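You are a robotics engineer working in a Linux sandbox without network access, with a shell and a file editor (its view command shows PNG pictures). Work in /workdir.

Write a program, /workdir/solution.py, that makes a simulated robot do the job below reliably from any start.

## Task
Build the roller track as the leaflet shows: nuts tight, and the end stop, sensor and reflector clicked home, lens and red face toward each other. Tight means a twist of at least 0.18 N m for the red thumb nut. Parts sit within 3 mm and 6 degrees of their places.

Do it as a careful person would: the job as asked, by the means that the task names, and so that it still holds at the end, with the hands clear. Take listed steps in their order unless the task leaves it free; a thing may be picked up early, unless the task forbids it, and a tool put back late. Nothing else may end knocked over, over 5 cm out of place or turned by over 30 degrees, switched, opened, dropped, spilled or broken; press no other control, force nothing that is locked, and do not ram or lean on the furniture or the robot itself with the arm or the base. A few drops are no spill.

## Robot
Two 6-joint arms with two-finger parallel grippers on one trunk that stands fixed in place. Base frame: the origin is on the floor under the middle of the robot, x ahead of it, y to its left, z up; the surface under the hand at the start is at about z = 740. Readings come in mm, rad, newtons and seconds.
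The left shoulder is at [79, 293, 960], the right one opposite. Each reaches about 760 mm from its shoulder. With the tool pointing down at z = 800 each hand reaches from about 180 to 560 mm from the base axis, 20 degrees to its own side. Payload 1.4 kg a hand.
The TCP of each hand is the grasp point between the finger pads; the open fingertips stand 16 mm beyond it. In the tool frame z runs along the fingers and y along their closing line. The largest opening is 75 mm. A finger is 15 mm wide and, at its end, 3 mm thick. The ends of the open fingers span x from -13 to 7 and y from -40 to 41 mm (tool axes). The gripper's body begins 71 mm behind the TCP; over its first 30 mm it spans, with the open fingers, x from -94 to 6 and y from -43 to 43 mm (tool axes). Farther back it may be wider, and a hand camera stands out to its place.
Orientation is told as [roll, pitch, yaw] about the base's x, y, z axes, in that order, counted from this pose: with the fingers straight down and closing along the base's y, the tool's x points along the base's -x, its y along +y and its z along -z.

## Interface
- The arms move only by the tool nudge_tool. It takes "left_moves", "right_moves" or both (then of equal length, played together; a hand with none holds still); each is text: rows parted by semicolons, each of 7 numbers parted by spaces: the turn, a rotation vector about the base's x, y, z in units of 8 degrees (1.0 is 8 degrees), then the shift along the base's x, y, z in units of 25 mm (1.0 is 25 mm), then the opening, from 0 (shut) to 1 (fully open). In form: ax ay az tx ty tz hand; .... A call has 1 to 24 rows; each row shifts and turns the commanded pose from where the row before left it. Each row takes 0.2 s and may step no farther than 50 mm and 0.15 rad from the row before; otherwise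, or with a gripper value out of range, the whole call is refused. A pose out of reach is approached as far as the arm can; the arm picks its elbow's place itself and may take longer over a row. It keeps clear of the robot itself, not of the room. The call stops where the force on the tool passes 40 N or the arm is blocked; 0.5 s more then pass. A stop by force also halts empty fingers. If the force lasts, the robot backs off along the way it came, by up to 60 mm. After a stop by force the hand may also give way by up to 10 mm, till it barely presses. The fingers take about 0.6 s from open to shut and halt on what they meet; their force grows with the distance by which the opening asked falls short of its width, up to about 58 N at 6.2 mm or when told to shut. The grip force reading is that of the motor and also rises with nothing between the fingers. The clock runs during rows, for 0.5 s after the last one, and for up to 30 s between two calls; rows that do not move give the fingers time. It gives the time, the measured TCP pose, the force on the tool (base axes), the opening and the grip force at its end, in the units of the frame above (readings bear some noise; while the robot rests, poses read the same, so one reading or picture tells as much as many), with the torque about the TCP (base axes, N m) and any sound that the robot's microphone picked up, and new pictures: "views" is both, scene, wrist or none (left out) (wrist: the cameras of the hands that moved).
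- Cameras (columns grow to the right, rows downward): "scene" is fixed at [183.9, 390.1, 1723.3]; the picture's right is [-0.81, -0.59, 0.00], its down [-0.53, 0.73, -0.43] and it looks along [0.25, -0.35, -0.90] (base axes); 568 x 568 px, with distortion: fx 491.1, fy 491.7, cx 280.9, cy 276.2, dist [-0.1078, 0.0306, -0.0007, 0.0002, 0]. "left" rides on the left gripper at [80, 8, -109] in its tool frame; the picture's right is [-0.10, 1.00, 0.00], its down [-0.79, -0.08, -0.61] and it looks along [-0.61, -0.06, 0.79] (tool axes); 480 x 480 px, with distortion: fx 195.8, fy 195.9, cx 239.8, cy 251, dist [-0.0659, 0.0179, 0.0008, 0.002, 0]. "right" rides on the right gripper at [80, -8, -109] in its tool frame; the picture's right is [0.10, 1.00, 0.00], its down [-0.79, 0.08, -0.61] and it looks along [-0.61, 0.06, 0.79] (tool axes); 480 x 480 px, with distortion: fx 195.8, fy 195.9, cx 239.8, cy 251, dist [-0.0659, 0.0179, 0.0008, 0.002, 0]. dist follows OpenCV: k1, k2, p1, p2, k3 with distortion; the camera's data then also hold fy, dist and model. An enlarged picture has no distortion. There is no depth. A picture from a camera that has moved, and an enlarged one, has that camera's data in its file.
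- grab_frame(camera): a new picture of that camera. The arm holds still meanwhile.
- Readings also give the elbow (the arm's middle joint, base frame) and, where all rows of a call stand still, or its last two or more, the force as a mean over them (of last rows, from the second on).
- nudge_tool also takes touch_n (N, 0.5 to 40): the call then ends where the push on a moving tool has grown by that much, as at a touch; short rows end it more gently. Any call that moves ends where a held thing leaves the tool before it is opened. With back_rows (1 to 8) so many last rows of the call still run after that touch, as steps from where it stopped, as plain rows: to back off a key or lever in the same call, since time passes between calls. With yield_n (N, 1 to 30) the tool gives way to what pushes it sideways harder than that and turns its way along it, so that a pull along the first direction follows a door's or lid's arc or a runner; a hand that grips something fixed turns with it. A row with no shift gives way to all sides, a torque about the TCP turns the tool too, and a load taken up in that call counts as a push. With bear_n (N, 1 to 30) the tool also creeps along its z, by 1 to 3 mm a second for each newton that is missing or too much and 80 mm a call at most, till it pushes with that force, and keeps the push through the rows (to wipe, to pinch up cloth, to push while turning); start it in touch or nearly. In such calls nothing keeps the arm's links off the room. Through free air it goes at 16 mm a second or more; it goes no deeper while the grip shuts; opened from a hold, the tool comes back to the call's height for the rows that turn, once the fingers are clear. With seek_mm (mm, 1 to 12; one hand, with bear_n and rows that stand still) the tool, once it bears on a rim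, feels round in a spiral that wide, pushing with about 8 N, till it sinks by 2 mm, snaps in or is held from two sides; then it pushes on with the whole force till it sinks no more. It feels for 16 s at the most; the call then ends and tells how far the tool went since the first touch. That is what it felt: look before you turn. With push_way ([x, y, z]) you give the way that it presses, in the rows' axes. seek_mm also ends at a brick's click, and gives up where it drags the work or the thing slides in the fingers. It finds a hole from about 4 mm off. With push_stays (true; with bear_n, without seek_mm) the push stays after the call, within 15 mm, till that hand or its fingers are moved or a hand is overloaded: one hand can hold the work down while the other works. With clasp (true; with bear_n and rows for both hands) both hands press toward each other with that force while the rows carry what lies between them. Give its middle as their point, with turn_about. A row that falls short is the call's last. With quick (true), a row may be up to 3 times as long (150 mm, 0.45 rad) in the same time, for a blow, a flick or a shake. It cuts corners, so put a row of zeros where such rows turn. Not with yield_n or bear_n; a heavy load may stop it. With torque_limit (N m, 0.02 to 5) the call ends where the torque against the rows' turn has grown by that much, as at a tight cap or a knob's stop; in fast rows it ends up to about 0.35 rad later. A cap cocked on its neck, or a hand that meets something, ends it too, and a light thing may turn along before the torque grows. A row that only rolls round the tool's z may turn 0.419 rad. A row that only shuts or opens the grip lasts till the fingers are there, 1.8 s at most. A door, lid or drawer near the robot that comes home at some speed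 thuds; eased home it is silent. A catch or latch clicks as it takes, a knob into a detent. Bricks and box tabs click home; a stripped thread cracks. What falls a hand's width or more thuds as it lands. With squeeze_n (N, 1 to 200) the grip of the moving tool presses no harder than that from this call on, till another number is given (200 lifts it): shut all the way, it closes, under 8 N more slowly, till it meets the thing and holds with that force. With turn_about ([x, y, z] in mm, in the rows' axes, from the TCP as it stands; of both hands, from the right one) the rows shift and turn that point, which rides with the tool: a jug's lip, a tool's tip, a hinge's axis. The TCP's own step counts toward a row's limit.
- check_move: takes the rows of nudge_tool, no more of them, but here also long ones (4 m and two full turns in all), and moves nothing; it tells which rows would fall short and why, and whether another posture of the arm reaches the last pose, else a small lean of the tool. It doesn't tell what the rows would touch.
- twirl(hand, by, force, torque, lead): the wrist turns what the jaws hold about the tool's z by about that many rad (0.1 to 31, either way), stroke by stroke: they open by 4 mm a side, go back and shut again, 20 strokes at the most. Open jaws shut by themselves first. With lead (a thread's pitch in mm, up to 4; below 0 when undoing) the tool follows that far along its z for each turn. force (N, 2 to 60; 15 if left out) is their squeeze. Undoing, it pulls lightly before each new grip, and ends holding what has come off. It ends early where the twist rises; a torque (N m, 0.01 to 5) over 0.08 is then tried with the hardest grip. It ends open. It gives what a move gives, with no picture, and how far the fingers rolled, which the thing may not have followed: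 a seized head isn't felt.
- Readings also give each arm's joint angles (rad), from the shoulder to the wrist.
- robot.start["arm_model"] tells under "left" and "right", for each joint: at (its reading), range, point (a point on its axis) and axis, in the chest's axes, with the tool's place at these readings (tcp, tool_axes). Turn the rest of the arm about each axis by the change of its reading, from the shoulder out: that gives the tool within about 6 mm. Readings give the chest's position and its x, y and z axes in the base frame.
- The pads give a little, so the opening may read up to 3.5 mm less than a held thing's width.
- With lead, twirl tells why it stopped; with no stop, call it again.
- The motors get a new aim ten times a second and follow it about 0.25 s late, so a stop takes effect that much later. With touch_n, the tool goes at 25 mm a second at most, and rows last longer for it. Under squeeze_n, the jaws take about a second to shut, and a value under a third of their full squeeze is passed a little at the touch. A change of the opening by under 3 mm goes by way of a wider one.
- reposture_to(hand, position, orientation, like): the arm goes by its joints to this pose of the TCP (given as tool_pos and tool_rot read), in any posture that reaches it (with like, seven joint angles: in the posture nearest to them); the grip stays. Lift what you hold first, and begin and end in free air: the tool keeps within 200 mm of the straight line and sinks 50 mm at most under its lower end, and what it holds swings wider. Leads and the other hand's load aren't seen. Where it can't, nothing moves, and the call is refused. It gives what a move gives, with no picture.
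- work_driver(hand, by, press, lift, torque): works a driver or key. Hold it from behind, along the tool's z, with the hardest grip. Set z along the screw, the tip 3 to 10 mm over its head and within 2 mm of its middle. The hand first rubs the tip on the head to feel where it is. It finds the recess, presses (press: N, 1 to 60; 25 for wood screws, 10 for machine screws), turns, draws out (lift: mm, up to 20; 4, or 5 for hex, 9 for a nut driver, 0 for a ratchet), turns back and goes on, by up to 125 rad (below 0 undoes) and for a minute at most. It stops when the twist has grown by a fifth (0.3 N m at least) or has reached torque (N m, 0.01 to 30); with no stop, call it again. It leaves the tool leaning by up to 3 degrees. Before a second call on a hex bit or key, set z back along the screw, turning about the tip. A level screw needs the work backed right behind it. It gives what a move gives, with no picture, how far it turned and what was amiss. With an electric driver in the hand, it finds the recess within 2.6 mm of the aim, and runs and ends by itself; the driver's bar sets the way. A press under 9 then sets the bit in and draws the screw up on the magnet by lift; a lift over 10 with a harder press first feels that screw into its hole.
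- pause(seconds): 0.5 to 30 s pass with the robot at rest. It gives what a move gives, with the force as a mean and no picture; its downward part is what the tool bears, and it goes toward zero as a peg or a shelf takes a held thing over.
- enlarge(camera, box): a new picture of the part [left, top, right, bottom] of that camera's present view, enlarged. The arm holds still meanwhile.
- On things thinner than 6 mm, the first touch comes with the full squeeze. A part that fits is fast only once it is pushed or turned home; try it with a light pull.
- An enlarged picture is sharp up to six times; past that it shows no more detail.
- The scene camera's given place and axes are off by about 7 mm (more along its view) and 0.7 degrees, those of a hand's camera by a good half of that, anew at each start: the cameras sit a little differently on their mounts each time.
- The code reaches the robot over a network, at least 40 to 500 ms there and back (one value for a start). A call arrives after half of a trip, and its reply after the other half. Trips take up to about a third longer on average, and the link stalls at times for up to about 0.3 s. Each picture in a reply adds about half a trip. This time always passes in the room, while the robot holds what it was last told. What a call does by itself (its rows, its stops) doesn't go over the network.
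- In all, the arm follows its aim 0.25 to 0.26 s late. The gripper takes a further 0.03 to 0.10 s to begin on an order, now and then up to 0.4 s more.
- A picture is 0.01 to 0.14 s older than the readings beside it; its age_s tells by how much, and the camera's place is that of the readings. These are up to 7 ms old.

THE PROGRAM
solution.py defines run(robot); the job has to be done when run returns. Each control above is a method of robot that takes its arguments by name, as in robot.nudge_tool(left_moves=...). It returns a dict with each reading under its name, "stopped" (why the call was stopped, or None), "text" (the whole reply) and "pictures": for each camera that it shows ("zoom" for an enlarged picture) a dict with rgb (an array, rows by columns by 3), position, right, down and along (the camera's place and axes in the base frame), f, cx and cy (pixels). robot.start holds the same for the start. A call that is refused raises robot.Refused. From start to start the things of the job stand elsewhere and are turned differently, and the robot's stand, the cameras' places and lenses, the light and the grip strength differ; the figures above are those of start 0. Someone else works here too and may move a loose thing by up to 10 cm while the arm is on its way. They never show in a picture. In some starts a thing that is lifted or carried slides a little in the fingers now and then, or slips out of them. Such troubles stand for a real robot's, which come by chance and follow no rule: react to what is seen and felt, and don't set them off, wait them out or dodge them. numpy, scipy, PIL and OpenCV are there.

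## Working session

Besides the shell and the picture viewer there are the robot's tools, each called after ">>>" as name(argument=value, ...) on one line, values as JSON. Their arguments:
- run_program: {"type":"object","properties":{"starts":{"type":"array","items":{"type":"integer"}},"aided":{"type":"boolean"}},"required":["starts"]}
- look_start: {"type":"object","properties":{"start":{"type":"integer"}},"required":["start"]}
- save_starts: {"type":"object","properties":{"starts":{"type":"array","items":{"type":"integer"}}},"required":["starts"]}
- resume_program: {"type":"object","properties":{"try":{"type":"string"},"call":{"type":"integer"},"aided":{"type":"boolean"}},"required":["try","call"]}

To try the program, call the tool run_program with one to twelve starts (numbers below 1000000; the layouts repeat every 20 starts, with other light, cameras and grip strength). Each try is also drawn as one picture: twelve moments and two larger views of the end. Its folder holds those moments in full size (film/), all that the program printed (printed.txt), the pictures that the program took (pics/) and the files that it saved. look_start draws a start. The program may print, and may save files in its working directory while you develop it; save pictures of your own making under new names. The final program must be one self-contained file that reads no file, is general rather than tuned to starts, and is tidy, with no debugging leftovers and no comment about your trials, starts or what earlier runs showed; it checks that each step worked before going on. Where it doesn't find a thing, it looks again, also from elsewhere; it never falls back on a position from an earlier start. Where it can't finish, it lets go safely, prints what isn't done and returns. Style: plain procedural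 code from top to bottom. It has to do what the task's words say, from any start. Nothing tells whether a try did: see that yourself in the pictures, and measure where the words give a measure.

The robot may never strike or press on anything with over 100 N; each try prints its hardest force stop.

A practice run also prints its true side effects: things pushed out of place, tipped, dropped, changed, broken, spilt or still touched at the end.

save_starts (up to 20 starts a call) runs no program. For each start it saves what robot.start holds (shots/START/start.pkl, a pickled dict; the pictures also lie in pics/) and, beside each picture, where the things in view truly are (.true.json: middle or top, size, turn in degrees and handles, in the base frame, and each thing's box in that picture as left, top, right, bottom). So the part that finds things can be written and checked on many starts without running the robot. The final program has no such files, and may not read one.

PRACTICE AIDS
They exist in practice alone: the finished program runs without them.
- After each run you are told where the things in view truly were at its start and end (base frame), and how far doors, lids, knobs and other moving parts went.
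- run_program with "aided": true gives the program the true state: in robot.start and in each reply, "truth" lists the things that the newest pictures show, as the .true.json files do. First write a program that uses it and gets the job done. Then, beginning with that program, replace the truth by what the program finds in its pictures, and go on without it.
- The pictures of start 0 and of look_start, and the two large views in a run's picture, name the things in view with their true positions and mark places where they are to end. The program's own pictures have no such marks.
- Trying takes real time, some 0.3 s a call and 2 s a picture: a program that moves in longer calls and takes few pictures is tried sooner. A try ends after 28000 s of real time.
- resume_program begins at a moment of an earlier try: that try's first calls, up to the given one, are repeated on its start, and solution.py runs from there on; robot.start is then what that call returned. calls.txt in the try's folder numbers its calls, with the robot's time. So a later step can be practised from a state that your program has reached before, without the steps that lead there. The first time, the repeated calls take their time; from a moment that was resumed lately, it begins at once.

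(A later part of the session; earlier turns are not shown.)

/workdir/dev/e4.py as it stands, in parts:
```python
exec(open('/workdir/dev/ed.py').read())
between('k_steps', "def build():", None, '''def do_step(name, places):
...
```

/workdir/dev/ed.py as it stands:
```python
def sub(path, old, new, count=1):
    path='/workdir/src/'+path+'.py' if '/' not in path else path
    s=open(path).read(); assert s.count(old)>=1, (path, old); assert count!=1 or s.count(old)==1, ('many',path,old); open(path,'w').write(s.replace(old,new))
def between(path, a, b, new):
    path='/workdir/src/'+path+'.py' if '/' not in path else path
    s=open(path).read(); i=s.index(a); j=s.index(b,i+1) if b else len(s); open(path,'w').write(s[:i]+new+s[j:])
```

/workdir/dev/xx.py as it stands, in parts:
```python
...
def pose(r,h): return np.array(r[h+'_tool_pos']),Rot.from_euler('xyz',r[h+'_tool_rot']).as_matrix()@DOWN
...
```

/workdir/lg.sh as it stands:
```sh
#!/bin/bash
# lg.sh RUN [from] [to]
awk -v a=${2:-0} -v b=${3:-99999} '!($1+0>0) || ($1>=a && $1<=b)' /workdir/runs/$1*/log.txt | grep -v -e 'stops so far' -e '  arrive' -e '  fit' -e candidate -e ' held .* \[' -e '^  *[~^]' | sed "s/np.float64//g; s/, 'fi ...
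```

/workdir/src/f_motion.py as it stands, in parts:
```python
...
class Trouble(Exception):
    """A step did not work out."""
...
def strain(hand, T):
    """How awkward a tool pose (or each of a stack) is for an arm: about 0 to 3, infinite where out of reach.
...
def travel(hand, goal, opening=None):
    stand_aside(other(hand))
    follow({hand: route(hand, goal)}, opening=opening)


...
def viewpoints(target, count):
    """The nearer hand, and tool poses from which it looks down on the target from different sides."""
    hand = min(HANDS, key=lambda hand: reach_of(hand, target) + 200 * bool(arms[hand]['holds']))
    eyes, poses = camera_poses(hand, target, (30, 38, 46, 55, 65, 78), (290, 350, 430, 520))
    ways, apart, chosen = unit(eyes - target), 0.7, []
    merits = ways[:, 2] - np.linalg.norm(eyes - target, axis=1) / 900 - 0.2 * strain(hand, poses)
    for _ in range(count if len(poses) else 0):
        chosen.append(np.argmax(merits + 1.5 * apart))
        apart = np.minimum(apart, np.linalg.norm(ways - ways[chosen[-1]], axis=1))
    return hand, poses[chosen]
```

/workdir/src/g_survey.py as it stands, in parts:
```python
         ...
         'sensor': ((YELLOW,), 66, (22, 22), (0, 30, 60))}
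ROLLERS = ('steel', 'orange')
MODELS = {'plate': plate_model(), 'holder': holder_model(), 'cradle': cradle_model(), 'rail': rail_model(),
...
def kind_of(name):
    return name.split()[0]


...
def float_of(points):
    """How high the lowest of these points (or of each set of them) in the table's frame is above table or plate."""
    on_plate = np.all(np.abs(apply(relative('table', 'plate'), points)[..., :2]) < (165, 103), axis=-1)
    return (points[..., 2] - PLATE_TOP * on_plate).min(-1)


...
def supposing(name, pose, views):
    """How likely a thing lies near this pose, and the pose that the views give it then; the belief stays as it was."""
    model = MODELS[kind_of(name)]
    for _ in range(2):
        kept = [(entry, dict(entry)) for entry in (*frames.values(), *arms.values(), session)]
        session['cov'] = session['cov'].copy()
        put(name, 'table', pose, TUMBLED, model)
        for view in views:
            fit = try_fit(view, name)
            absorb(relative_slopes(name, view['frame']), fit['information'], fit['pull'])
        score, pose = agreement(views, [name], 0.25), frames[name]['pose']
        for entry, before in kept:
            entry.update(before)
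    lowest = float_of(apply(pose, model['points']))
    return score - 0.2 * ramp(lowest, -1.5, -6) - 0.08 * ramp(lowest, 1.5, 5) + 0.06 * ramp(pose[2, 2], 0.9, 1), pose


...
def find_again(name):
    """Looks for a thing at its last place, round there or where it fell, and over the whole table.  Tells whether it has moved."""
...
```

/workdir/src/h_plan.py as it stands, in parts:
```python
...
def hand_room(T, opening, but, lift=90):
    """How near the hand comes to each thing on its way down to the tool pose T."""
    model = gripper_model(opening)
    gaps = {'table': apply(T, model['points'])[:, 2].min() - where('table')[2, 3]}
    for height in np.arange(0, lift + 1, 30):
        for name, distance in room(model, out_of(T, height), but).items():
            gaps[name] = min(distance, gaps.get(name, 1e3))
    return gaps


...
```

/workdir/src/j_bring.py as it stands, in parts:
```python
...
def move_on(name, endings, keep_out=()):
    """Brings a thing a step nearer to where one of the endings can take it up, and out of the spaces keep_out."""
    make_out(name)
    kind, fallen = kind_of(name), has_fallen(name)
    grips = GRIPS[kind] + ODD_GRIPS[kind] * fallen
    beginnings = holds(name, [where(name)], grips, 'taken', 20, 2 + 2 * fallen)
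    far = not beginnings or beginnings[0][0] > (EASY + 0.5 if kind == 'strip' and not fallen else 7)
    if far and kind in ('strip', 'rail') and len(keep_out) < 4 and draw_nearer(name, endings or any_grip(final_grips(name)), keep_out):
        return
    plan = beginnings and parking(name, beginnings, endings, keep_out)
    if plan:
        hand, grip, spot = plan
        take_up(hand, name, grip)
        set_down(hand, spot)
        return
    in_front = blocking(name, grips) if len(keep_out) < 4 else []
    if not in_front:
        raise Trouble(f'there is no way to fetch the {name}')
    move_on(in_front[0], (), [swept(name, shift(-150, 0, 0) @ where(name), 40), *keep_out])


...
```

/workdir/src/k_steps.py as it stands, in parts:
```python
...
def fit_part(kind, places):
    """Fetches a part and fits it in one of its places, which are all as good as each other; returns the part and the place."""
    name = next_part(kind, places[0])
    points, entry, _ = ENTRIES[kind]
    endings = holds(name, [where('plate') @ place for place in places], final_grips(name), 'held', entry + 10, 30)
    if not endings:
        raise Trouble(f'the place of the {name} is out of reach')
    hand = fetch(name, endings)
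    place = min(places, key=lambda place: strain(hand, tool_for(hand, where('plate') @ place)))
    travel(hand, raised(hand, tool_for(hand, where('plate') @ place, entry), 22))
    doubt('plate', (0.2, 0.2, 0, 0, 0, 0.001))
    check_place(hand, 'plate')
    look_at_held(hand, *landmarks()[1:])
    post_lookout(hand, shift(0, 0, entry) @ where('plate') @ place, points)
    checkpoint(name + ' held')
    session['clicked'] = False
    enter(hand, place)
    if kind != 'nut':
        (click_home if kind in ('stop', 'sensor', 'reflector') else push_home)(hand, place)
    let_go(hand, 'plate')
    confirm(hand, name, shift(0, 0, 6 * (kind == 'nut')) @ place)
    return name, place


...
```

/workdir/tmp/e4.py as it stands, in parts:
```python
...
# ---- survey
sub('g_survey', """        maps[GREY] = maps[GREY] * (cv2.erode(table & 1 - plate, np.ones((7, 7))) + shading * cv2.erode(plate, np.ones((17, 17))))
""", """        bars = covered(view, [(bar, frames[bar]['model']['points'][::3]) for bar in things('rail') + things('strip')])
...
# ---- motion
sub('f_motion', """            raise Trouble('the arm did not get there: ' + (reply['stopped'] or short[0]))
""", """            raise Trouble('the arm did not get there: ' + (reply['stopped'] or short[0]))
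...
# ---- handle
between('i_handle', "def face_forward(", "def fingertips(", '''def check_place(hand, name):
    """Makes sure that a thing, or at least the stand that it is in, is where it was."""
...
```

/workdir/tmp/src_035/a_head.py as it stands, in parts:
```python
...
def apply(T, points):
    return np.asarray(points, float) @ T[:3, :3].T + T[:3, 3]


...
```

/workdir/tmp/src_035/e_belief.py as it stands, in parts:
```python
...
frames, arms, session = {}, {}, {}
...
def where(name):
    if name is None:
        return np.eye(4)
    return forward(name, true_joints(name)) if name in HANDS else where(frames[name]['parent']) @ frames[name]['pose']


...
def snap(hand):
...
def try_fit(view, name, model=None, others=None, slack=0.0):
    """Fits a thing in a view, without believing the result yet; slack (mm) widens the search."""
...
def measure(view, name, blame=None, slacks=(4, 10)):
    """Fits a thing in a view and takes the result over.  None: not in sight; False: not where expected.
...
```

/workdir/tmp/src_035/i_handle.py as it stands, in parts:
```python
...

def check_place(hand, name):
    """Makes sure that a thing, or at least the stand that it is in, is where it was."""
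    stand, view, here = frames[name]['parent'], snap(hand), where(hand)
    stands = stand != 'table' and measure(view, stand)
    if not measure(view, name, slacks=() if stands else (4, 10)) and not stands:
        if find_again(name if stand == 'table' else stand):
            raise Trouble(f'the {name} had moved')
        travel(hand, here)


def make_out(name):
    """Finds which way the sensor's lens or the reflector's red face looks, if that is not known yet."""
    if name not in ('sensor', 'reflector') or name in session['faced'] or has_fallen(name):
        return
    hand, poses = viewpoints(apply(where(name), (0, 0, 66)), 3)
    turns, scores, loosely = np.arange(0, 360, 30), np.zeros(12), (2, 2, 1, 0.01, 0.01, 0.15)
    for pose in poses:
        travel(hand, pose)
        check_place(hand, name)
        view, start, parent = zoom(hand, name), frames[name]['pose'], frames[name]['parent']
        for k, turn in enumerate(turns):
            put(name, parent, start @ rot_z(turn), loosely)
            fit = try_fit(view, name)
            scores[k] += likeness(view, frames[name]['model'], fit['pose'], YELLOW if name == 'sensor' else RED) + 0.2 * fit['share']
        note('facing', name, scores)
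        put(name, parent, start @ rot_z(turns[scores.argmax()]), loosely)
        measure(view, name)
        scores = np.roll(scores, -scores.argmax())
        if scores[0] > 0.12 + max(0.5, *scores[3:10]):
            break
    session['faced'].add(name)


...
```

View /workdir/tmp/m.png

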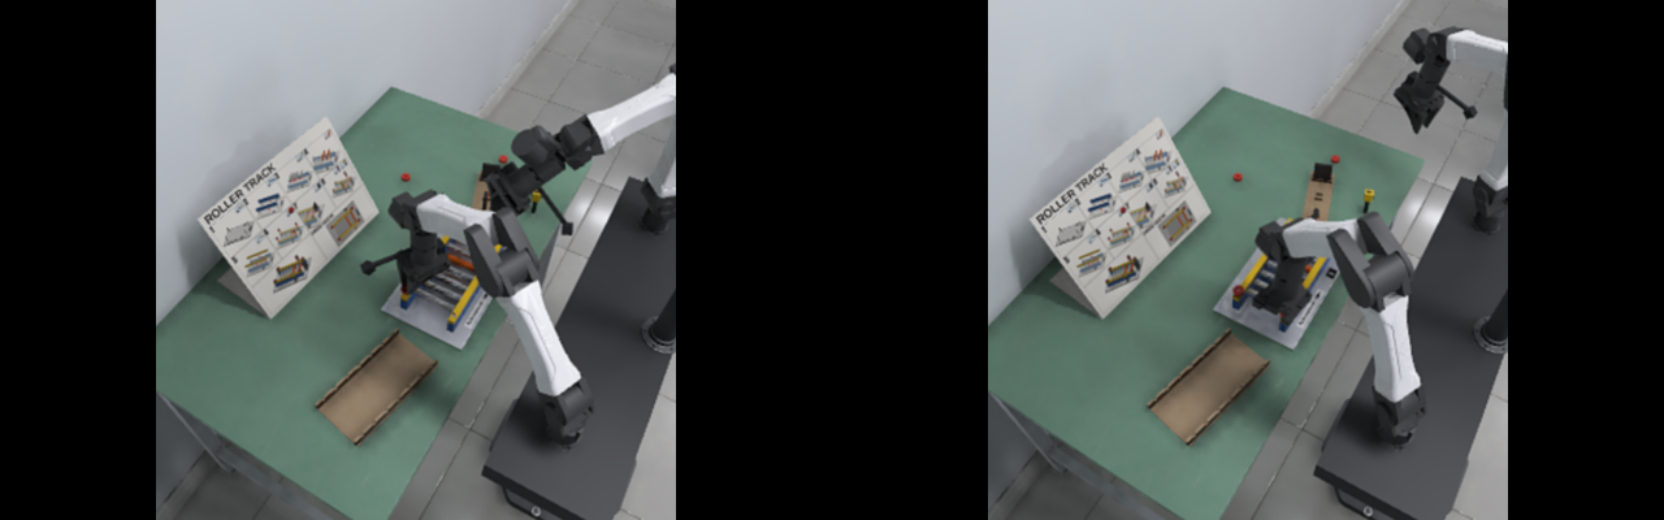

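```bash
cd /workdir; for r in runs/035_start{60,62,63,70,71,75,78} runs/034_start*; do echo "$r"; awk '/CHECKPOINT nut . fitted/{n++} n>=4' $r/log.txt | awk '/take .* (stop|reflector)/{on=1} /facing/{printf "F "} /width (stop|refl)/{printf "| "} /fit (stop|reflector)/ && !held{printf "%s%s/%s/%s ", substr($4,1,1),$7,$9,$11} /width (stop|refl)/{held=1} /CHECKPOINT sensor fitted/{held=0} END{print ""}' | cut -c1-260; done 2>&1 | paste - - | cut -c6-
```

```text
035_start60	s0.79/0.58/33 s0.88/0.72/32 | F r0.93/0.83/14 F r0.86/0.68/122 r0.59/0.67/17 r0.72/0.74/18 | 
035_start62	s0.58/0.45/52 s0.84/0.63/37 | r0.86/0.87/14 F r0.86/0.64/121 r0.82/0.68/45 r0.70/0.57/37 | 
035_start63	s0.90/0.78/30 s0.88/0.73/32 | F F r0.87/0.71/38 F r0.78/0.54/112 r0.87/0.75/38 r0.74/0.71/35 | 
035_start70	s0.58/0.38/60 s0.65/0.45/60 | F r0.53/0.42/15 F r0.07/0.04/92 r0.11/0.06/45 F r0.07/0.06/101 r0.04/0.10/23 r0.03/0.08/39 | | F | 
035_start71	s0.76/0.53/38 s0.83/0.63/35 | 
035_start75	s0.79/0.62/43 s0.88/0.75/41 | | r0.92/0.84/12 F r0.84/0.68/103 r0.84/0.68/45 r0.72/0.72/39 | 
035_start78	s0.79/0.56/43 s0.84/0.64/37 | F r0.92/0.93/13 F r0.88/0.81/111 r0.76/0.53/45 r0.76/0.70/42 | 
034_start0	
034_start1	
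034_start12	
034_start13	
034_start15	
034_start17	
034_start8	
034_start9	
```

```bash
cd /workdir; cat > /tmp/e5.py <<'E'
exec(open('/workdir/dev/ed.py').read())
between('i_handle', 'def check_place(hand, name):', 'def make_out', '''def check_place(hand, name):
    """Makes sure that a thing is where it was.  One that is in a stand need only look roughly right, and steel not even that."""
    stand, view, here = frames[name]['parent'], snap(hand), where(hand)
    stands = stand != 'table' and measure(view, stand)
    seen = measure(view, name, slacks=() if stands else (4, 10))
    if seen or stands and (seen is None or kind_of(name) == 'steel' or try_fit(view, name)['share'] > 0.35):
        return
    if find_again(name if stands or stand == 'table' else stand):
        raise Trouble(f'the {name} had moved')
    travel(hand, here)


''')
sub('g_survey', "ROLLERS = ('steel', 'orange')", "ROLLERS, POSTS = ('steel', 'orange'), ('stop', 'sensor', 'reflector')")
sub('k_steps', "kind in ('stop', 'sensor', 'reflector')", "kind in POSTS")
sub('g_survey', '''    lowest = float_of(apply(pose, model['points']))
    return score - 0.2''', '''    lowest = float_of(apply(pose, model['points']))
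    score -= 0.2 * (name in POSTS and pose[2, 2] < -0.7)
    return score - 0.2''')
sub('h_plan', '''    """How near the hand comes to each thing on its way down to the tool pose T."""''', '''    """How near the hand comes to each thing on its way down to the tool pose T; what tips easily counts as nearer."""''')
sub('h_plan', "gaps[name] = min(distance, gaps.get(name, 1e3))", "gaps[name] = min(distance - 10 * (name in POSTS), gaps.get(name, 1e3))")
sub('f_motion', "    merits = ways[:, 2] - np.linalg.norm(eyes - target, axis=1) / 900 - 0.2 * strain(hand, poses)\n", "    merits = ways[:, 2] - np.linalg.norm(eyes - target, axis=1) / 900 - 0.2 * strain(hand, poses)\n    merits += np.random.default_rng(session['views']).uniform(0, 0.15, len(poses))    # a second look comes from elsewhere\n")
sub('j_bring', '''    if not in_front:
        raise''', '''    if not in_front:
        frames[name]['model'], session['lost'][name] = None, where(name)
        raise''')
E
python /tmp/e5.py; W=210 ./lg.sh 035_start64 | grep -v -e ' line ' -e ' home ' -e 'pressed' -e ' miss ' -e ' width ' -e 'rubbed' -e lookout -e landed | sed -n '1,75p'
```

```text
  21   33.8 CHECKPOINT surveyed resume at 19
  21   33.8 take right nut 2 {pitch: 0, width: 25.4, opening: 37.4, loose: 37.4} [362.59, -37.34, 738.28] 0.0
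  31   66.8 park nut 2 [310.0, -240.0, 738.35] 75.0 [0.0, 0.0, 1.0]
  49   97.8 plate [-84.92, 0.36, -0.0, 0.0, -0.0, -0.0] {left: 8.0, right: 8.0}
  52  100.7 plate [-48.12, 0.87, -0.0, -0.0, -0.0, -0.01] {left: (7.889484076897426), right: (8.059826283161414)}
  55  105.0 plate [1.85, 0.07, -0.0, -0.0, -0.0, -0.02] {left: (6.662626639783567), right: (7.130898538714708)}
  61  114.2 CHECKPOINT plate resume at 59
  61  114.2 take left rail 2 {pitch: 30, width: 25.8, opening: 28.400000000000002, loose: 28.400000000000002} [636.57, 299.7, 739.12] 0.0
  75  149.0 DROP rail 2 lift
  75  149.0 CHECKPOINT drop rail 2 resume at 75
  76  151.3 CALL nudge_tool {left_moves: 2} -> None | heard: thud [heard]
  77  153.0 TROUBLE a part has slipped out 
  84  171.1 FOUND rail 2 False [638.38, 300.45, 739.61] [0.0, 0.0, 1.0]
  84  171.1 take left rail 2 {pitch: 30, width: 25.8, opening: 28.400000000000002, loose: 28.400000000000002} [638.38, 300.45, 739.61] 0.01
  98  200.4 park rail 2 [590.0, 140.0, 739.71] 105.00000000000001 [0.0, 0.0, 1.0]
 106  215.1 take left rail 2 {pitch: 30, width: 16, opening: 28, loose: 28} [588.98, 141.24, 739.72] 0.21
 116  237.4 CALL reposture_to {hand: left, position: [506.10088856420145, 0.010462138720875203, 858.2595319569621], like: [0.5112178744668978, 0.9631079683794651, 0.0, 0.9165317883185309, 0.9610315504816894, 1.
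 120  243.1 CHECKPOINT rail 2 held resume at 119
 146  278.1 FITTED rail 2 True [[-0.71, -0.38, 0.12], [-0.71, -0.45, 0.21]]
 146  278.1 CHECKPOINT rail 2 fitted resume at 145
 146  278.1 take left rail 1 {pitch: 40, width: 25.8, opening: 28.400000000000002, loose: 28.400000000000002} [690.75, 369.7, 739.8] 0.17
 155  300.3 park rail 1 [590.0, 320.0, 739.86] 59.99999999999999 [0.0, 0.0, 1.0]
 163  316.4 take left rail 1 {pitch: 20, width: 16, opening: 28, loose: 28} [590.73, 319.81, 739.88] 0.12
 181  353.3 CHECKPOINT rail 1 held resume at 180
 202  383.7 FITTED rail 1 True [[0.12, -0.16, -0.12], [0.12, -0.6, -0.02]]
 202  383.7 CHECKPOINT rail 1 fitted resume at 201
 202  383.7 take left steel 2 {pitch: 20, width: 18, opening: 25.0, loose: 22.5} [413.71, 249.31, 760.26] 0.06
 215  411.9 CALL reposture_to {hand: left, position: [425.96495347974565, 249.72183955041046, 793.9786869360241], like: [0.10652183532897053, 0.43085828143867244, 0.0, 2.101991142916568, 0.24399507800262554, 1.
 222  426.9 CHECKPOINT steel 2 held resume at 221
 238  449.3 CALL reposture_to {hand: left, position: [442.11977375333055, -90.5647257060069, 844.6378617809789], like: [0.7656921419806115, 0.941314782447744, 0.0, 1.0075211690235926, 0.8054681792611769, 1.6577
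 240  449.3 FITTED steel 2 True [[-1.19, -2.4, -0.53], [-1.53, -2.4, -0.64]]
 240  449.3 CHECKPOINT steel 2 fitted resume at 238
 240  449.3 take left steel 4 {pitch: 10, width: 18, opening: 25.0, loose: 22.5} [454.21, 308.99, 760.03] 0.04
 259  493.2 CHECKPOINT steel 4 held resume at 258
 273  512.2 FITTED steel 4 True [[-1.16, -2.07, -0.47], [-1.47, -2.07, -0.54]]
 273  512.2 CHECKPOINT steel 4 fitted resume at 271
 273  512.2 take left steel 3 {pitch: 10, width: 18, opening: 25.0, loose: 22.5} [474.11, 338.64, 759.95] 0.04
 288  547.2 DROP steel 3 plate
 288  547.2 CHECKPOINT drop steel 3 resume at 286
 290  552.0 TROUBLE a part has slipped out 
 300  577.4 guess steel 3 0.41437350352886554 20 [426.36, -23.83, 49.58] [-0.53, 0.0, 0.85] 0.2375 [430.06, -20.05, 50.44] [-0.65, -0.01, 0.76]
 300  577.4 guess steel 3 0.41437350352886554 20 [398.59, -13.39, 25.32] [0.09, -0.0, 1.0] 0.05773192365729244 [398.59, -13.39, 25.32] [0.09, -0.0, 1.0]
 300  577.4 guess steel 3 0.4099453248266649 20 [438.93, -53.24, 26.37] [-0.11, 0.0, 0.99] 0.0566503176057947 [438.93, -53.24, 26.37] [-0.11, 0.0, 0.99]
 300  577.4 guess steel 3 0.4099453248266649 20 [458.7, -21.2, 45.72] [0.39, -0.0, 0.92] -0.2 [454.3, -20.97, 45.77] [0.6, 0.0, 0.8]
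 300  577.4 guess steel 3 0.4099453248266649 20 [484.39, -53.79, 68.94] [0.83, 0.0, 0.56] 0.417787805362078 [486.42, -52.66, 74.49] [0.89, -0.08, 0.46]
 300  577.4 guess steel 3 0.40759362109353997 20 [435.88, -53.78, 27.57] [-0.13, -0.0, 0.99] 0.05487912282644484 [435.88, -53.78, 27.57] [-0.13, -0.0, 0.99]
 321  627.0 guess steel 3 0.45240644808056224 8 [812.52, -196.73, 9.57] [-0.01, 0.0, 1.0] 0.10513049767992584 [811.21, -195.88, 8.92] [0.08, -0.01, 1.0]
 321  627.0 guess steel 3 0.5747234617026256 32 [760.11, -171.3, 9.72] [0.02, -0.0, 1.0] 0.2233864513496542 [760.41, -181.26, 6.86] [-0.01, 0.0, 1.0]
 321  627.0 guess steel 3 0.520200092364128 46 [820.97, -208.97, 9.24] [0.0, -0.0, 1.0] 0.1788883542463941 [821.3, -211.35, 9.17] [0.02, -0.0, 1.0]
 329  663.3 guess steel 3 0.4675547640235753 80 [749.57, -36.17, 15.78] [-0.13, 0.0, 0.99] 0.24081366727674758 [748.51, -34.66, 13.17] [-0.02, -0.0, 1.0]
 329  663.3 guess steel 3 0.4675547640235753 80 [703.74, -77.15, 72.42] [0.36, -0.0, 0.93] 0.13311475409836065 [702.59, -77.41, 63.3] [0.48, 0.03, 0.88]
 329  663.3 guess steel 3 0.48838592221186483 46 [761.54, -24.04, 16.71] [-0.15, -0.0, 0.99] 0.23402523326349992 [755.58, -22.6, 13.01] [0.13, -0.01, 0.99]
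 329  663.3 guess steel 3 0.557738282331614 20 [750.02, -159.61, 10.0] [0.02, 0.0, 1.0] 0.29215534506798 [741.24, -162.07, 6.4] [-0.0, 0.02, 1.0]
 329  663.3 FOUND steel 3 True [750.02, -159.61, 748.65] [0.0, 0.0, 1.0]
 329  663.3 take left steel 5 {pitch: 10, width: 18, opening: 25.0, loose: 22.5} [495.23, 364.99, 759.96] 0.04
 344  712.4 CHECKPOINT steel 5 held resume at 343
 418  842.7 TROUBLE the steel 5 does not go in 
 426  863.4 CHECKPOINT steel 5 held resume at 425
 505  997.6 TROUBLE the steel 5 does not go in 
 507 1001.3 TROUBLE there is no room for the steel 5 
 515 1035.0 CHECKPOINT steel 5 held resume at 514
 590 1163.2 TROUBLE the steel 5 does not go in 
 598 1183.9 CHECKPOINT steel 5 held resume at 597
 666 1301.7 TROUBLE the steel 5 does not go in 
 668 1305.3 TROUBLE there is no room for the steel 5 
 676 1340.2 CHECKPOINT steel 5 held resume at 675
 743 1457.9 TROUBLE the steel 5 does not go in 
 743 1457.9 TROUBLE there is no room for the steel 5 
 745 1478.1 TROUBLE there is no room for the steel 5 
 747 1498.3 TROUBLE there is no room for the steel 5 
 747 1498.3 TROUBLE there is no room for the steel 5 
 747 1498.3 TROUBLE there is no room for the steel 5 
 747 1498.3 TROUBLE there is no room for the steel 5 
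 747 1498.3 TROUBLE there is no room for the steel 5 
 747 1498.3 TROUBLE there is no room for the steel 5 
```

```bash
cd /workdir; cat dev/pic.py; awk '$1>=290 && $1<=300' runs/035_start64/log.txt | grep fit | cut -c1-100; grep -E "^(29[0-9]|300) " runs/035_start64/calls.txt | grep grab | cut -c1-50;  S=520 C=3 python dev/pic.py 035_start64 tmp/m.png $(grep -E "^(29[0-9]|300) " runs/035_start64/calls.txt | grep grab | cut -d' ' -f1)
```

```text
# pic.py RUN OUT call...  : montage of the raw pictures taken at these calls
import sys,glob,os,cv2,numpy as np
run=glob.glob('/workdir/runs/'+sys.argv[1])[0]
calls=[(int(l.split()[0]),l.split()[3]) for l in open(run+'/calls.txt') if len(l.split())>3]
c=[n for n,k in calls if k in('grab_frame','enlarge')]
p=[f for f in sorted(glob.glob(run+'/pics/*.png'),key=lambda f:int(os.path.basename(f).split('_')[0])) if not os.path.basename(f).startswith('000')]
m=dict(zip(c[-len(p):],p)); ims=[]
S=int(os.environ.get('S',480))
for a in sys.argv[3:]:
    if a.startswith('ov'): im=cv2.imread(f'{run}/ov/{int(a[2:]):04d}.jpg')
    else: k=min(m,key=lambda k:abs(k-int(a))); a=str(k); im=cv2.imread(m[k])
    im=cv2.resize(im,(S,S),interpolation=cv2.INTER_AREA if im.shape[0]>S else cv2.INTER_CUBIC); cv2.putText(im,a,(4,16),0,0.55,(0,0,255),2); ims.append(im)
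n=int(os.environ.get('C',3)); n=min(n,len(ims))
while len(ims)%n: ims.append(ims[0]*0)
cv2.imwrite(sys.argv[2],np.vstack([np.hstack(ims[i:i+n]) for i in range(0,len(ims),n)]))
 295  564.7   fit plate ov205 share 0.94 sup 0.77 n 200 surprise 0.6 slack 0
 295  564.7   fit holder ov205 share 1.00 sup 1.00 n 34 surprise 0.7 slack 0
 295  564.7   fit cradle ov205 share 0.00 sup 0.00 n 0 surprise 0.0 slack 0
 298  573.1   fit plate ov206 share 0.95 sup 0.55 n 184 surprise 1.4 slack 0
 298  573.1   fit holder ov206 share 0.00 sup 0.00 n 0 surprise 0.0 slack 0
 298  573.1   fit cradle ov206 share 0.80 sup 0.75 n 15 surprise 0.7 slack 4
 300  577.4   fit plate ov207 share 0.92 sup 0.83 n 200 surprise 0.5 slack 0
 300  577.4   fit holder ov207 share 0.00 sup 0.00 n 0 surprise 0.0 slack 0
 300  577.4   fit cradle ov207 share 0.00 sup 0.00 n 0 surprise 0.0 slack 0
 300  577.4   fit steel 3 ov208 share 0.00 sup 0.00 n 0 surprise 0.0 slack 0
 300  577.4   fit steel 3 ov209 share 0.00 sup 0.00 n 0 surprise 0.0 slack 0
 300  577.4   fit steel 3 ov210 share 0.00 sup 0.00 n 0 surprise 0.0 slack 0
295 565.1 s grab_frame
298 573.5 s grab_frame
300 577.8 s grab_frame
```

View /workdir/tmp/m.png

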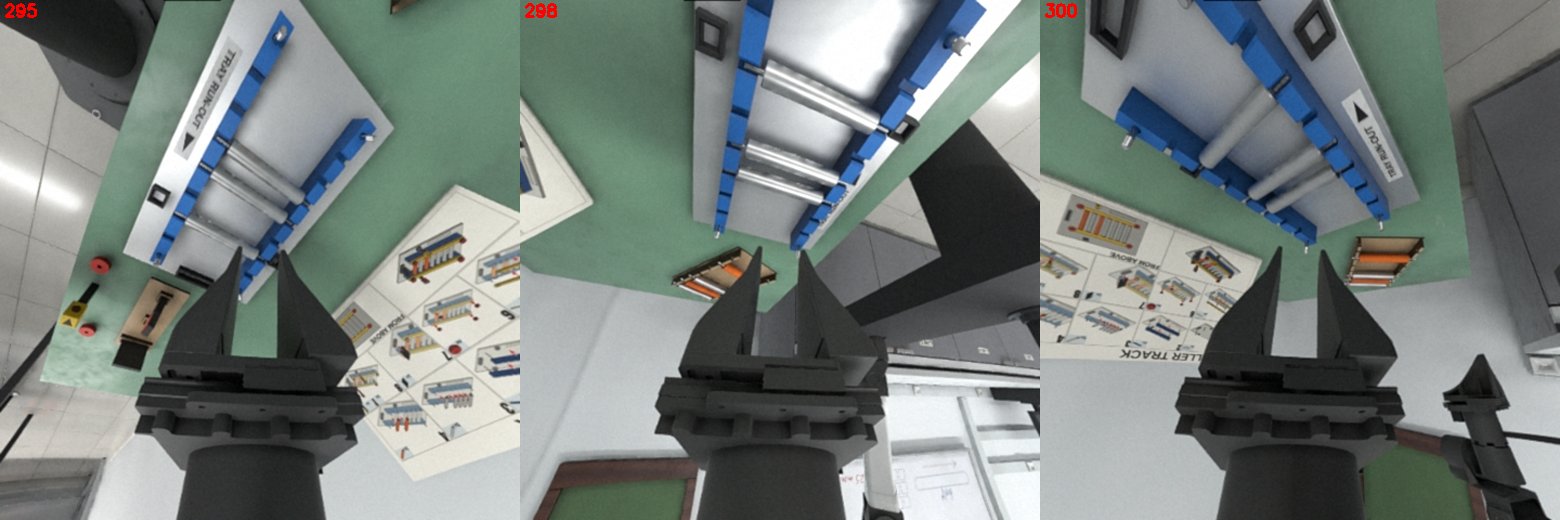

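```bash
cd /workdir; for r in runs/0{2[5-9],3[0-9]}_start*; do [ -f $r/log.txt ] || continue; awk -v r=$r '/ take /{t=$5" "$6; n++} /DROP/{d=$1} /TROUBLE a part has slipped/{ if(!(d && $1-d<6)) {s=s" ["t" lift#"n" t="$2"]"} } /fitted resume/{f++} {last=$2} END{ if(s) print r, s, "fitted",f,"end",last}' $r/log.txt; done; ls -d runs/0{2[5-9],3[0-9]}_start* | wc -l;  for r in runs/0{2[5-9],3[0-9]}_start*; do grep -c "fitted resume" $r/log.txt; done | sort -n | uniq -c | tr '\n' ';'
```

```text
52
     15 0;      2 1;      1 4;      2 9;      1 10;      3 11;      3 13;      3 14;      3 15;      2 16;      2 17;     14 18;grep: runs/033_start7/log.txt: No such file or directory
```

```bash
cd /workdir; W=150 ./lg.sh 035_start68 | grep -e TROUB -e DROP -e FOUND -e 'fitted' -e park -e ' take ' -e drag | cut -c1-130 | sed 's/ resume at.*//; s/{pitch: \([0-9-]*\).*}/p\1/' | head -90
```

```text
  21   26.6 take right nut 2 p0 [360.16, -99.62, 740.45] 0.0
  31   55.8 park nut 2 [490.0, -260.0, 740.49] -14.999999999999996 [0.0, 0.0, 1.0]
  39   67.6 take left nut 3 p0 [372.46, 55.92, 740.9] 0.01
  48   86.3 park nut 3 [490.0, 180.0, 741.0] 29.999999999999996 [0.0, 0.0, 1.0]
  81  123.9 take left rail 2 p40 [543.07, 353.24, 741.15] 0.2
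  99  155.2 DROP rail 2 plate
 101  158.5 TROUBLE a part has slipped out 
 112  186.8 FOUND rail 2 True [497.97, -41.74, 761.0] [0.0, -1.0, 0.0]
 112  186.8 take left rail 2 p-40 [497.97, -41.74, 76
 126  225.8 park rail 2 [630.0, 240.0, 740.83] -30.00000000000003 [0.0, 0.0, 1.0]
 135  241.6 take left rail 2 p40 [623.64, 231.12, 740.6] 0.08
 172  285.9 CHECKPOINT rail 2 fitted
 172  285.9 take left rail 1 p40 [735.3, 339.05, 740.23] 0.87
 219  344.7 CHECKPOINT rail 1 fitted
 219  344.7 take left steel 5 p20 [385.3, 219.36, 760.42] 0.08
 254  397.7 CHECKPOINT steel 5 fitted
 254  397.7 take left steel 4 p10 [395.5, 290.33, 760.62] 0.02
 292  454.2 CHECKPOINT steel 4 fitted
 292  454.2 take left steel 3 p10 [401.21, 324.7, 761.12] 0.02
 308  485.5 DROP steel 3 lift
 310  488.0 TROUBLE a part has slipped out 
 317  503.7 FOUND steel 3 False [403.69, 324.78, 759.44] [0.02, -0.01, 1.0]
 317  503.7 take left steel 3 p10 [403.69, 324.78, 759.44] 0.02
 348  549.2 CHECKPOINT steel 3 fitted
 348  549.2 take left steel 1 p10 [406.73, 360.15, 761.33] 0.03
 386  606.1 CHECKPOINT steel 1 fitted
 386  606.1 take left steel 2 p10 [417.4, 431.38, 761.39] 0.03
 424  663.6 CHECKPOINT steel 2 fitted
 424  663.6 take left orange 1 p20 [389.93, 253.71, 761.55] 0.11
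 459  717.6 CHECKPOINT orange 1 fitted
 459  717.6 take left orange 2 p20 [412.25, 395.62, 761.36] 0.05
 493  771.7 CHECKPOINT orange 2 fitted
 493  771.7 take right strip 1 p20 [597.53, -414.8, 741.06] 0.25
 511  807.5 DROP strip 1 plate
 513  810.8 TROUBLE a part has slipped out 
 522  830.4 FOUND strip 1 True [505.28, -42.0, 811.01] [0.0, -0.0, 1.0]
 522  830.4 take right strip 1 p20 [505.28, -42.0, 811.01] 0.1
 542  873.3 FOUND strip 1 True [483.23, -41.33, 797.11] [0.0, 1.0, 0.03]
 542  873.3 TROUBLE the fingers missed the strip 1 
 542  873.3 take right strip 1 p0 [483.23, -41.33, 797.11] 0.57
 558  909.6 park strip 1 [590.0, -260.0, 747.83] 90.0 [0.0, 0.62, 0.79]
 574  947.1 FOUND strip 1 True [601.98, -258.08, 741.01] [0.0, -0.0, 1.0]
 574  947.1 take right strip 1 p10 [601.98, -258.08, 741.01] 0.4
 589  989.5 FOUND strip 1 False [600.54, -259.6, 741.02] [0.0, -0.0, 1.0]
 608 1031.8 FOUND strip 1 True [595.48, -259.07, 748.34] [-0.0, 1.0, 0.03]
 608 1031.8 TROUBLE the fingers missed the strip 1 
 608 1031.8 drag right strip 2 [680.97, -151.76, 741.01] [-1.0, -0.08, 0.0] 40 35.0 0.08
 618 1056.9 dragged strip 2 32.24230828088234 [640.26, -155.04, 740.98] 94.58583409288815
 618 1056.9 drag right strip 1 [595.46, -259.08, 748.29] [-1.0, -0.01, 0.0] 20 14.0 0.01
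 631 1075.5 dragged strip 1 14.001368583028693 [576.35, -259.95, 747.45] 96.63664433763782
 631 1075.5 take right strip 1 p0 [576.35, -259.95, 747.45] 0.05
 648 1104.3 park strip 1 [670.0, -380.0, 747.93] 59.99999999999999 [0.0, 0.62, 0.79]
 664 1135.0 FOUND strip 1 True [676.97, -382.72, 749.23] [-0.0, 1.0, 0.02]
 664 1135.0 drag right strip 2 [640.25, -154.66, 741.05] [-1.0, -0.08, 0.0] 40 25.999999999999996 0.03
 674 1159.9 dragged strip 2 31.56358806853826 [604.02, -157.94, 741.04] 94.01088509423602
 674 1159.9 drag right strip 2 [604.02, -157.94, 741.04] [-1.0, -0.07, 0.0] 20 17.000000000000007 0.03
 683 1171.0 dragged strip 2 15.176476118346983 [585.01, -157.74, 741.01] 93.18728986540809
 683 1171.0 take right strip 2 p20 [585.01, -157.74, 741.01] 0.19
 723 1220.4 CHECKPOINT strip 2 fitted
 723 1220.4 drag right strip 1 [676.92, -382.86, 749.16] [-0.87, 0.49, 0.0] 80 41.0 0.23
 737 1245.5 dragged strip 1 70.41150991025617 [614.9, -344.69, 748.62] 49.55851951262397
 737 1245.5 take right strip 1 p30 [614.9, -344.69, 748.62] 0.21
 750 1266.7 park strip 1 [610.0, -350.0, 748.99] -14.999999999999996 [0.0, 1.0, 0.0]
 765 1297.5 FOUND strip 1 True [606.9, -360.45, 749.14] [-0.01, 1.0, 0.01]
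 765 1297.5 take right strip 1 p30 [606.9, -360.45, 749.14] 0.02
 773 1321.0 park strip 1 [610.0, -350.0, 748.91] 180.0 [0.0, 1.0, 0.0]
 787 1347.0 FOUND strip 1 True [610.56, -337.98, 750.34] [-0.0, 1.0, 0.0]
 787 1347.0 take right strip 1 p30 [610.56, -337.98, 750.34] 0.01
 799 1375.7 park strip 1 [610.0, -320.0, 748.93] 0.0 [0.0, 1.0, 0.0]
 813 1401.3 FOUND strip 1 True [608.81, -323.01, 745.43] [0.03, -0.02, 1.0]
 813 1401.3 take right strip 1 p10 [608.81, -323.01, 745.43] 0.02
 822 1432.0 FOUND strip 1 False [608.62, -322.23, 745.93] [0.02, 0.16, 0.99]
 832 1456.8 FOUND strip 1 False [608.78, -322.38, 745.28] [0.02, 0.2, 0.98]
 848 1490.8 FOUND strip 1 True [612.04, -316.89, 748.88] [-0.0, 1.0, 0.02]
 848 1490.8 TROUBLE the fingers missed the strip 1 
 848 1490.8 take right strip 1 p30 [612.04, -316.89, 748.88] 0.0
 863 1522.1 park strip 1 [610.0, -320.0, 749.28] 0.0 [0.0, 1.0, 0.0]
 877 1547.7 FOUND strip 1 True [610.2, -332.01, 749.84] [-0.0, -1.0, -0.02]
 877 1547.7 take right strip 1 p30 [610.2, -332.01, 749.84] 0.0
 889 1577.7 park strip 1 [610.0, -320.0, 749.31] 0.0 [0.0, -1.0, 0.0]
 903 1603.2 FOUND strip 1 True [609.7, -320.31, 749.39] [-0.0, -1.0, -0.01]
 903 1603.2 take right strip 1 p30 [609.7, -320.31, 749.39] 0.0
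 914 1631.2 park strip 1 [610.0, -320.0, 749.34] 0.0 [0.0, -1.0, 0.0]
 928 1656.5 FOUND strip 1 True [609.48, -304.88, 750.88] [-0.0, 1.0, 0.0]
 928 1656.5 take right strip 1 p30 [609.48, -304.88, 750.88] 0.0
 943 1688.1 park strip 1 [610.0, -320.0, 749.39] 0.0 [0.0, 1.0, 0.0]
 957 1713.5 FOUND strip 1 True [610.82, -318.26, 750.63] [-0.0, 1.0, 0.0]
 957 1713.5 take right strip 1 p30 [610.82, -318.26, 750.63] 0.01
 968 1742.2 park strip 1 [610.0, -320.0, 749.43] 0.0 [0.0, 1.0, 0.0]
 982 1767.5 FOUND strip 1 True [609.69, -319.29, 750.73] [-0.0, 1.0, -0.02]
```

```bash
cd /workdir; cat runs/0{2[0-9],3[0-9]}_start*/log.txt | grep TROUBLE | sed 's/.*TROUBLE //; s/[0-9]\+/N/g' | cut -c1-110 | sort | uniq -c | sort -rn | head -30; for r in runs/0{1[3-9],2[0-9],3[0-9]}_start*; do [ -f $r/log.txt ] || continue; awk -v r=$r '/ take /{t=$5" "$6; n++} /DROP/{d=$1} /TROUBLE.*(slip|left the|leaves|no longer)/{ if(!(d && $1-d<6)) {s=s" ["t" lift#"n" t="$2"]"} } /fitted resume/{f++} {last=$2} END{ if(s) print r, s, "fitted",f,"end",last, "lifts",n}' $r/log.txt; done
```

```text
     35 the arm did not get there: stopped in row N (right hand): the force on the tool passed its limit at N N (the r
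     21 there is no way up from here
     20 the rail N had moved
     13 the strip N does not go home
     12 the nut N had moved
     12 a part has slipped out 
     11 the sensor faces another way
     10 there is no room for the steel N 
     10 the strip N does not go in
      9 the sensor cannot be made out
      8 the arm did not get there: stopped in row N (left hand): the held thing left the tool; the commanded pose is n
      7 the strip N had moved
      7 the nut N is lost 
      6 there is no way to fetch the reflector 
      6 the stop does not click
      6 the steel N does not go home
      6 the orange N has not stayed in its place
      6 the nut N has not stayed in its place
      5 there is no way to fetch the sensor 
      5 there is no way to fetch the nut N
      5 the stop cannot be seen in the fingers
      5 the steel N does not go in 
      5 the nut N does not come within reach
      5 the fingers missed the strip N 
      4 there is no way to fetch the rail N
      4 the sensor does not click
      4 the fingers missed the nut N
      4 the arm did not get there: stopped in row N (right hand): the held thing left the tool; the commanded pose is 
      3 the steel N has not stayed in its place
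      3 the reflector does not click
runs/029_start0  [rail 2 lift#2 t=169.0] [rail 2 lift#2 t=170.6] fitted 11 end  lifts 22
runs/029_start5  [nut 3 lift#15 t=1096.8] [nut 3 lift#15 t=1115.3] [nut 3 lift#15 t=1135.4] [nut 4 lift#17 t=1532.0] [nut 4 lift#17 t=1552.1] fitted 15 end  lifts 18
runs/031_start20  [rail 2 lift#2 t=138.2] [rail 2 lift#2 t=139.4] fitted 18 end 1774.5 lifts 23
runs/031_start21  [strip 1 lift#18 t=834.7] fitted 15 end 1767.1 lifts 28
runs/031_start38  [rail 1 lift#1 t=82.3] fitted  end 181.9 lifts 6
runs/032_start52  [rail 1 lift#4 t=146.0] fitted  end 193.1 lifts 10
runs/032_start53  [rail 2 lift#4 t=209.9] fitted 18 end 1805.8 lifts 25
runs/034_start9  [strip 1 lift#5 t=270.2] fitted  end 587.3 lifts 11
```

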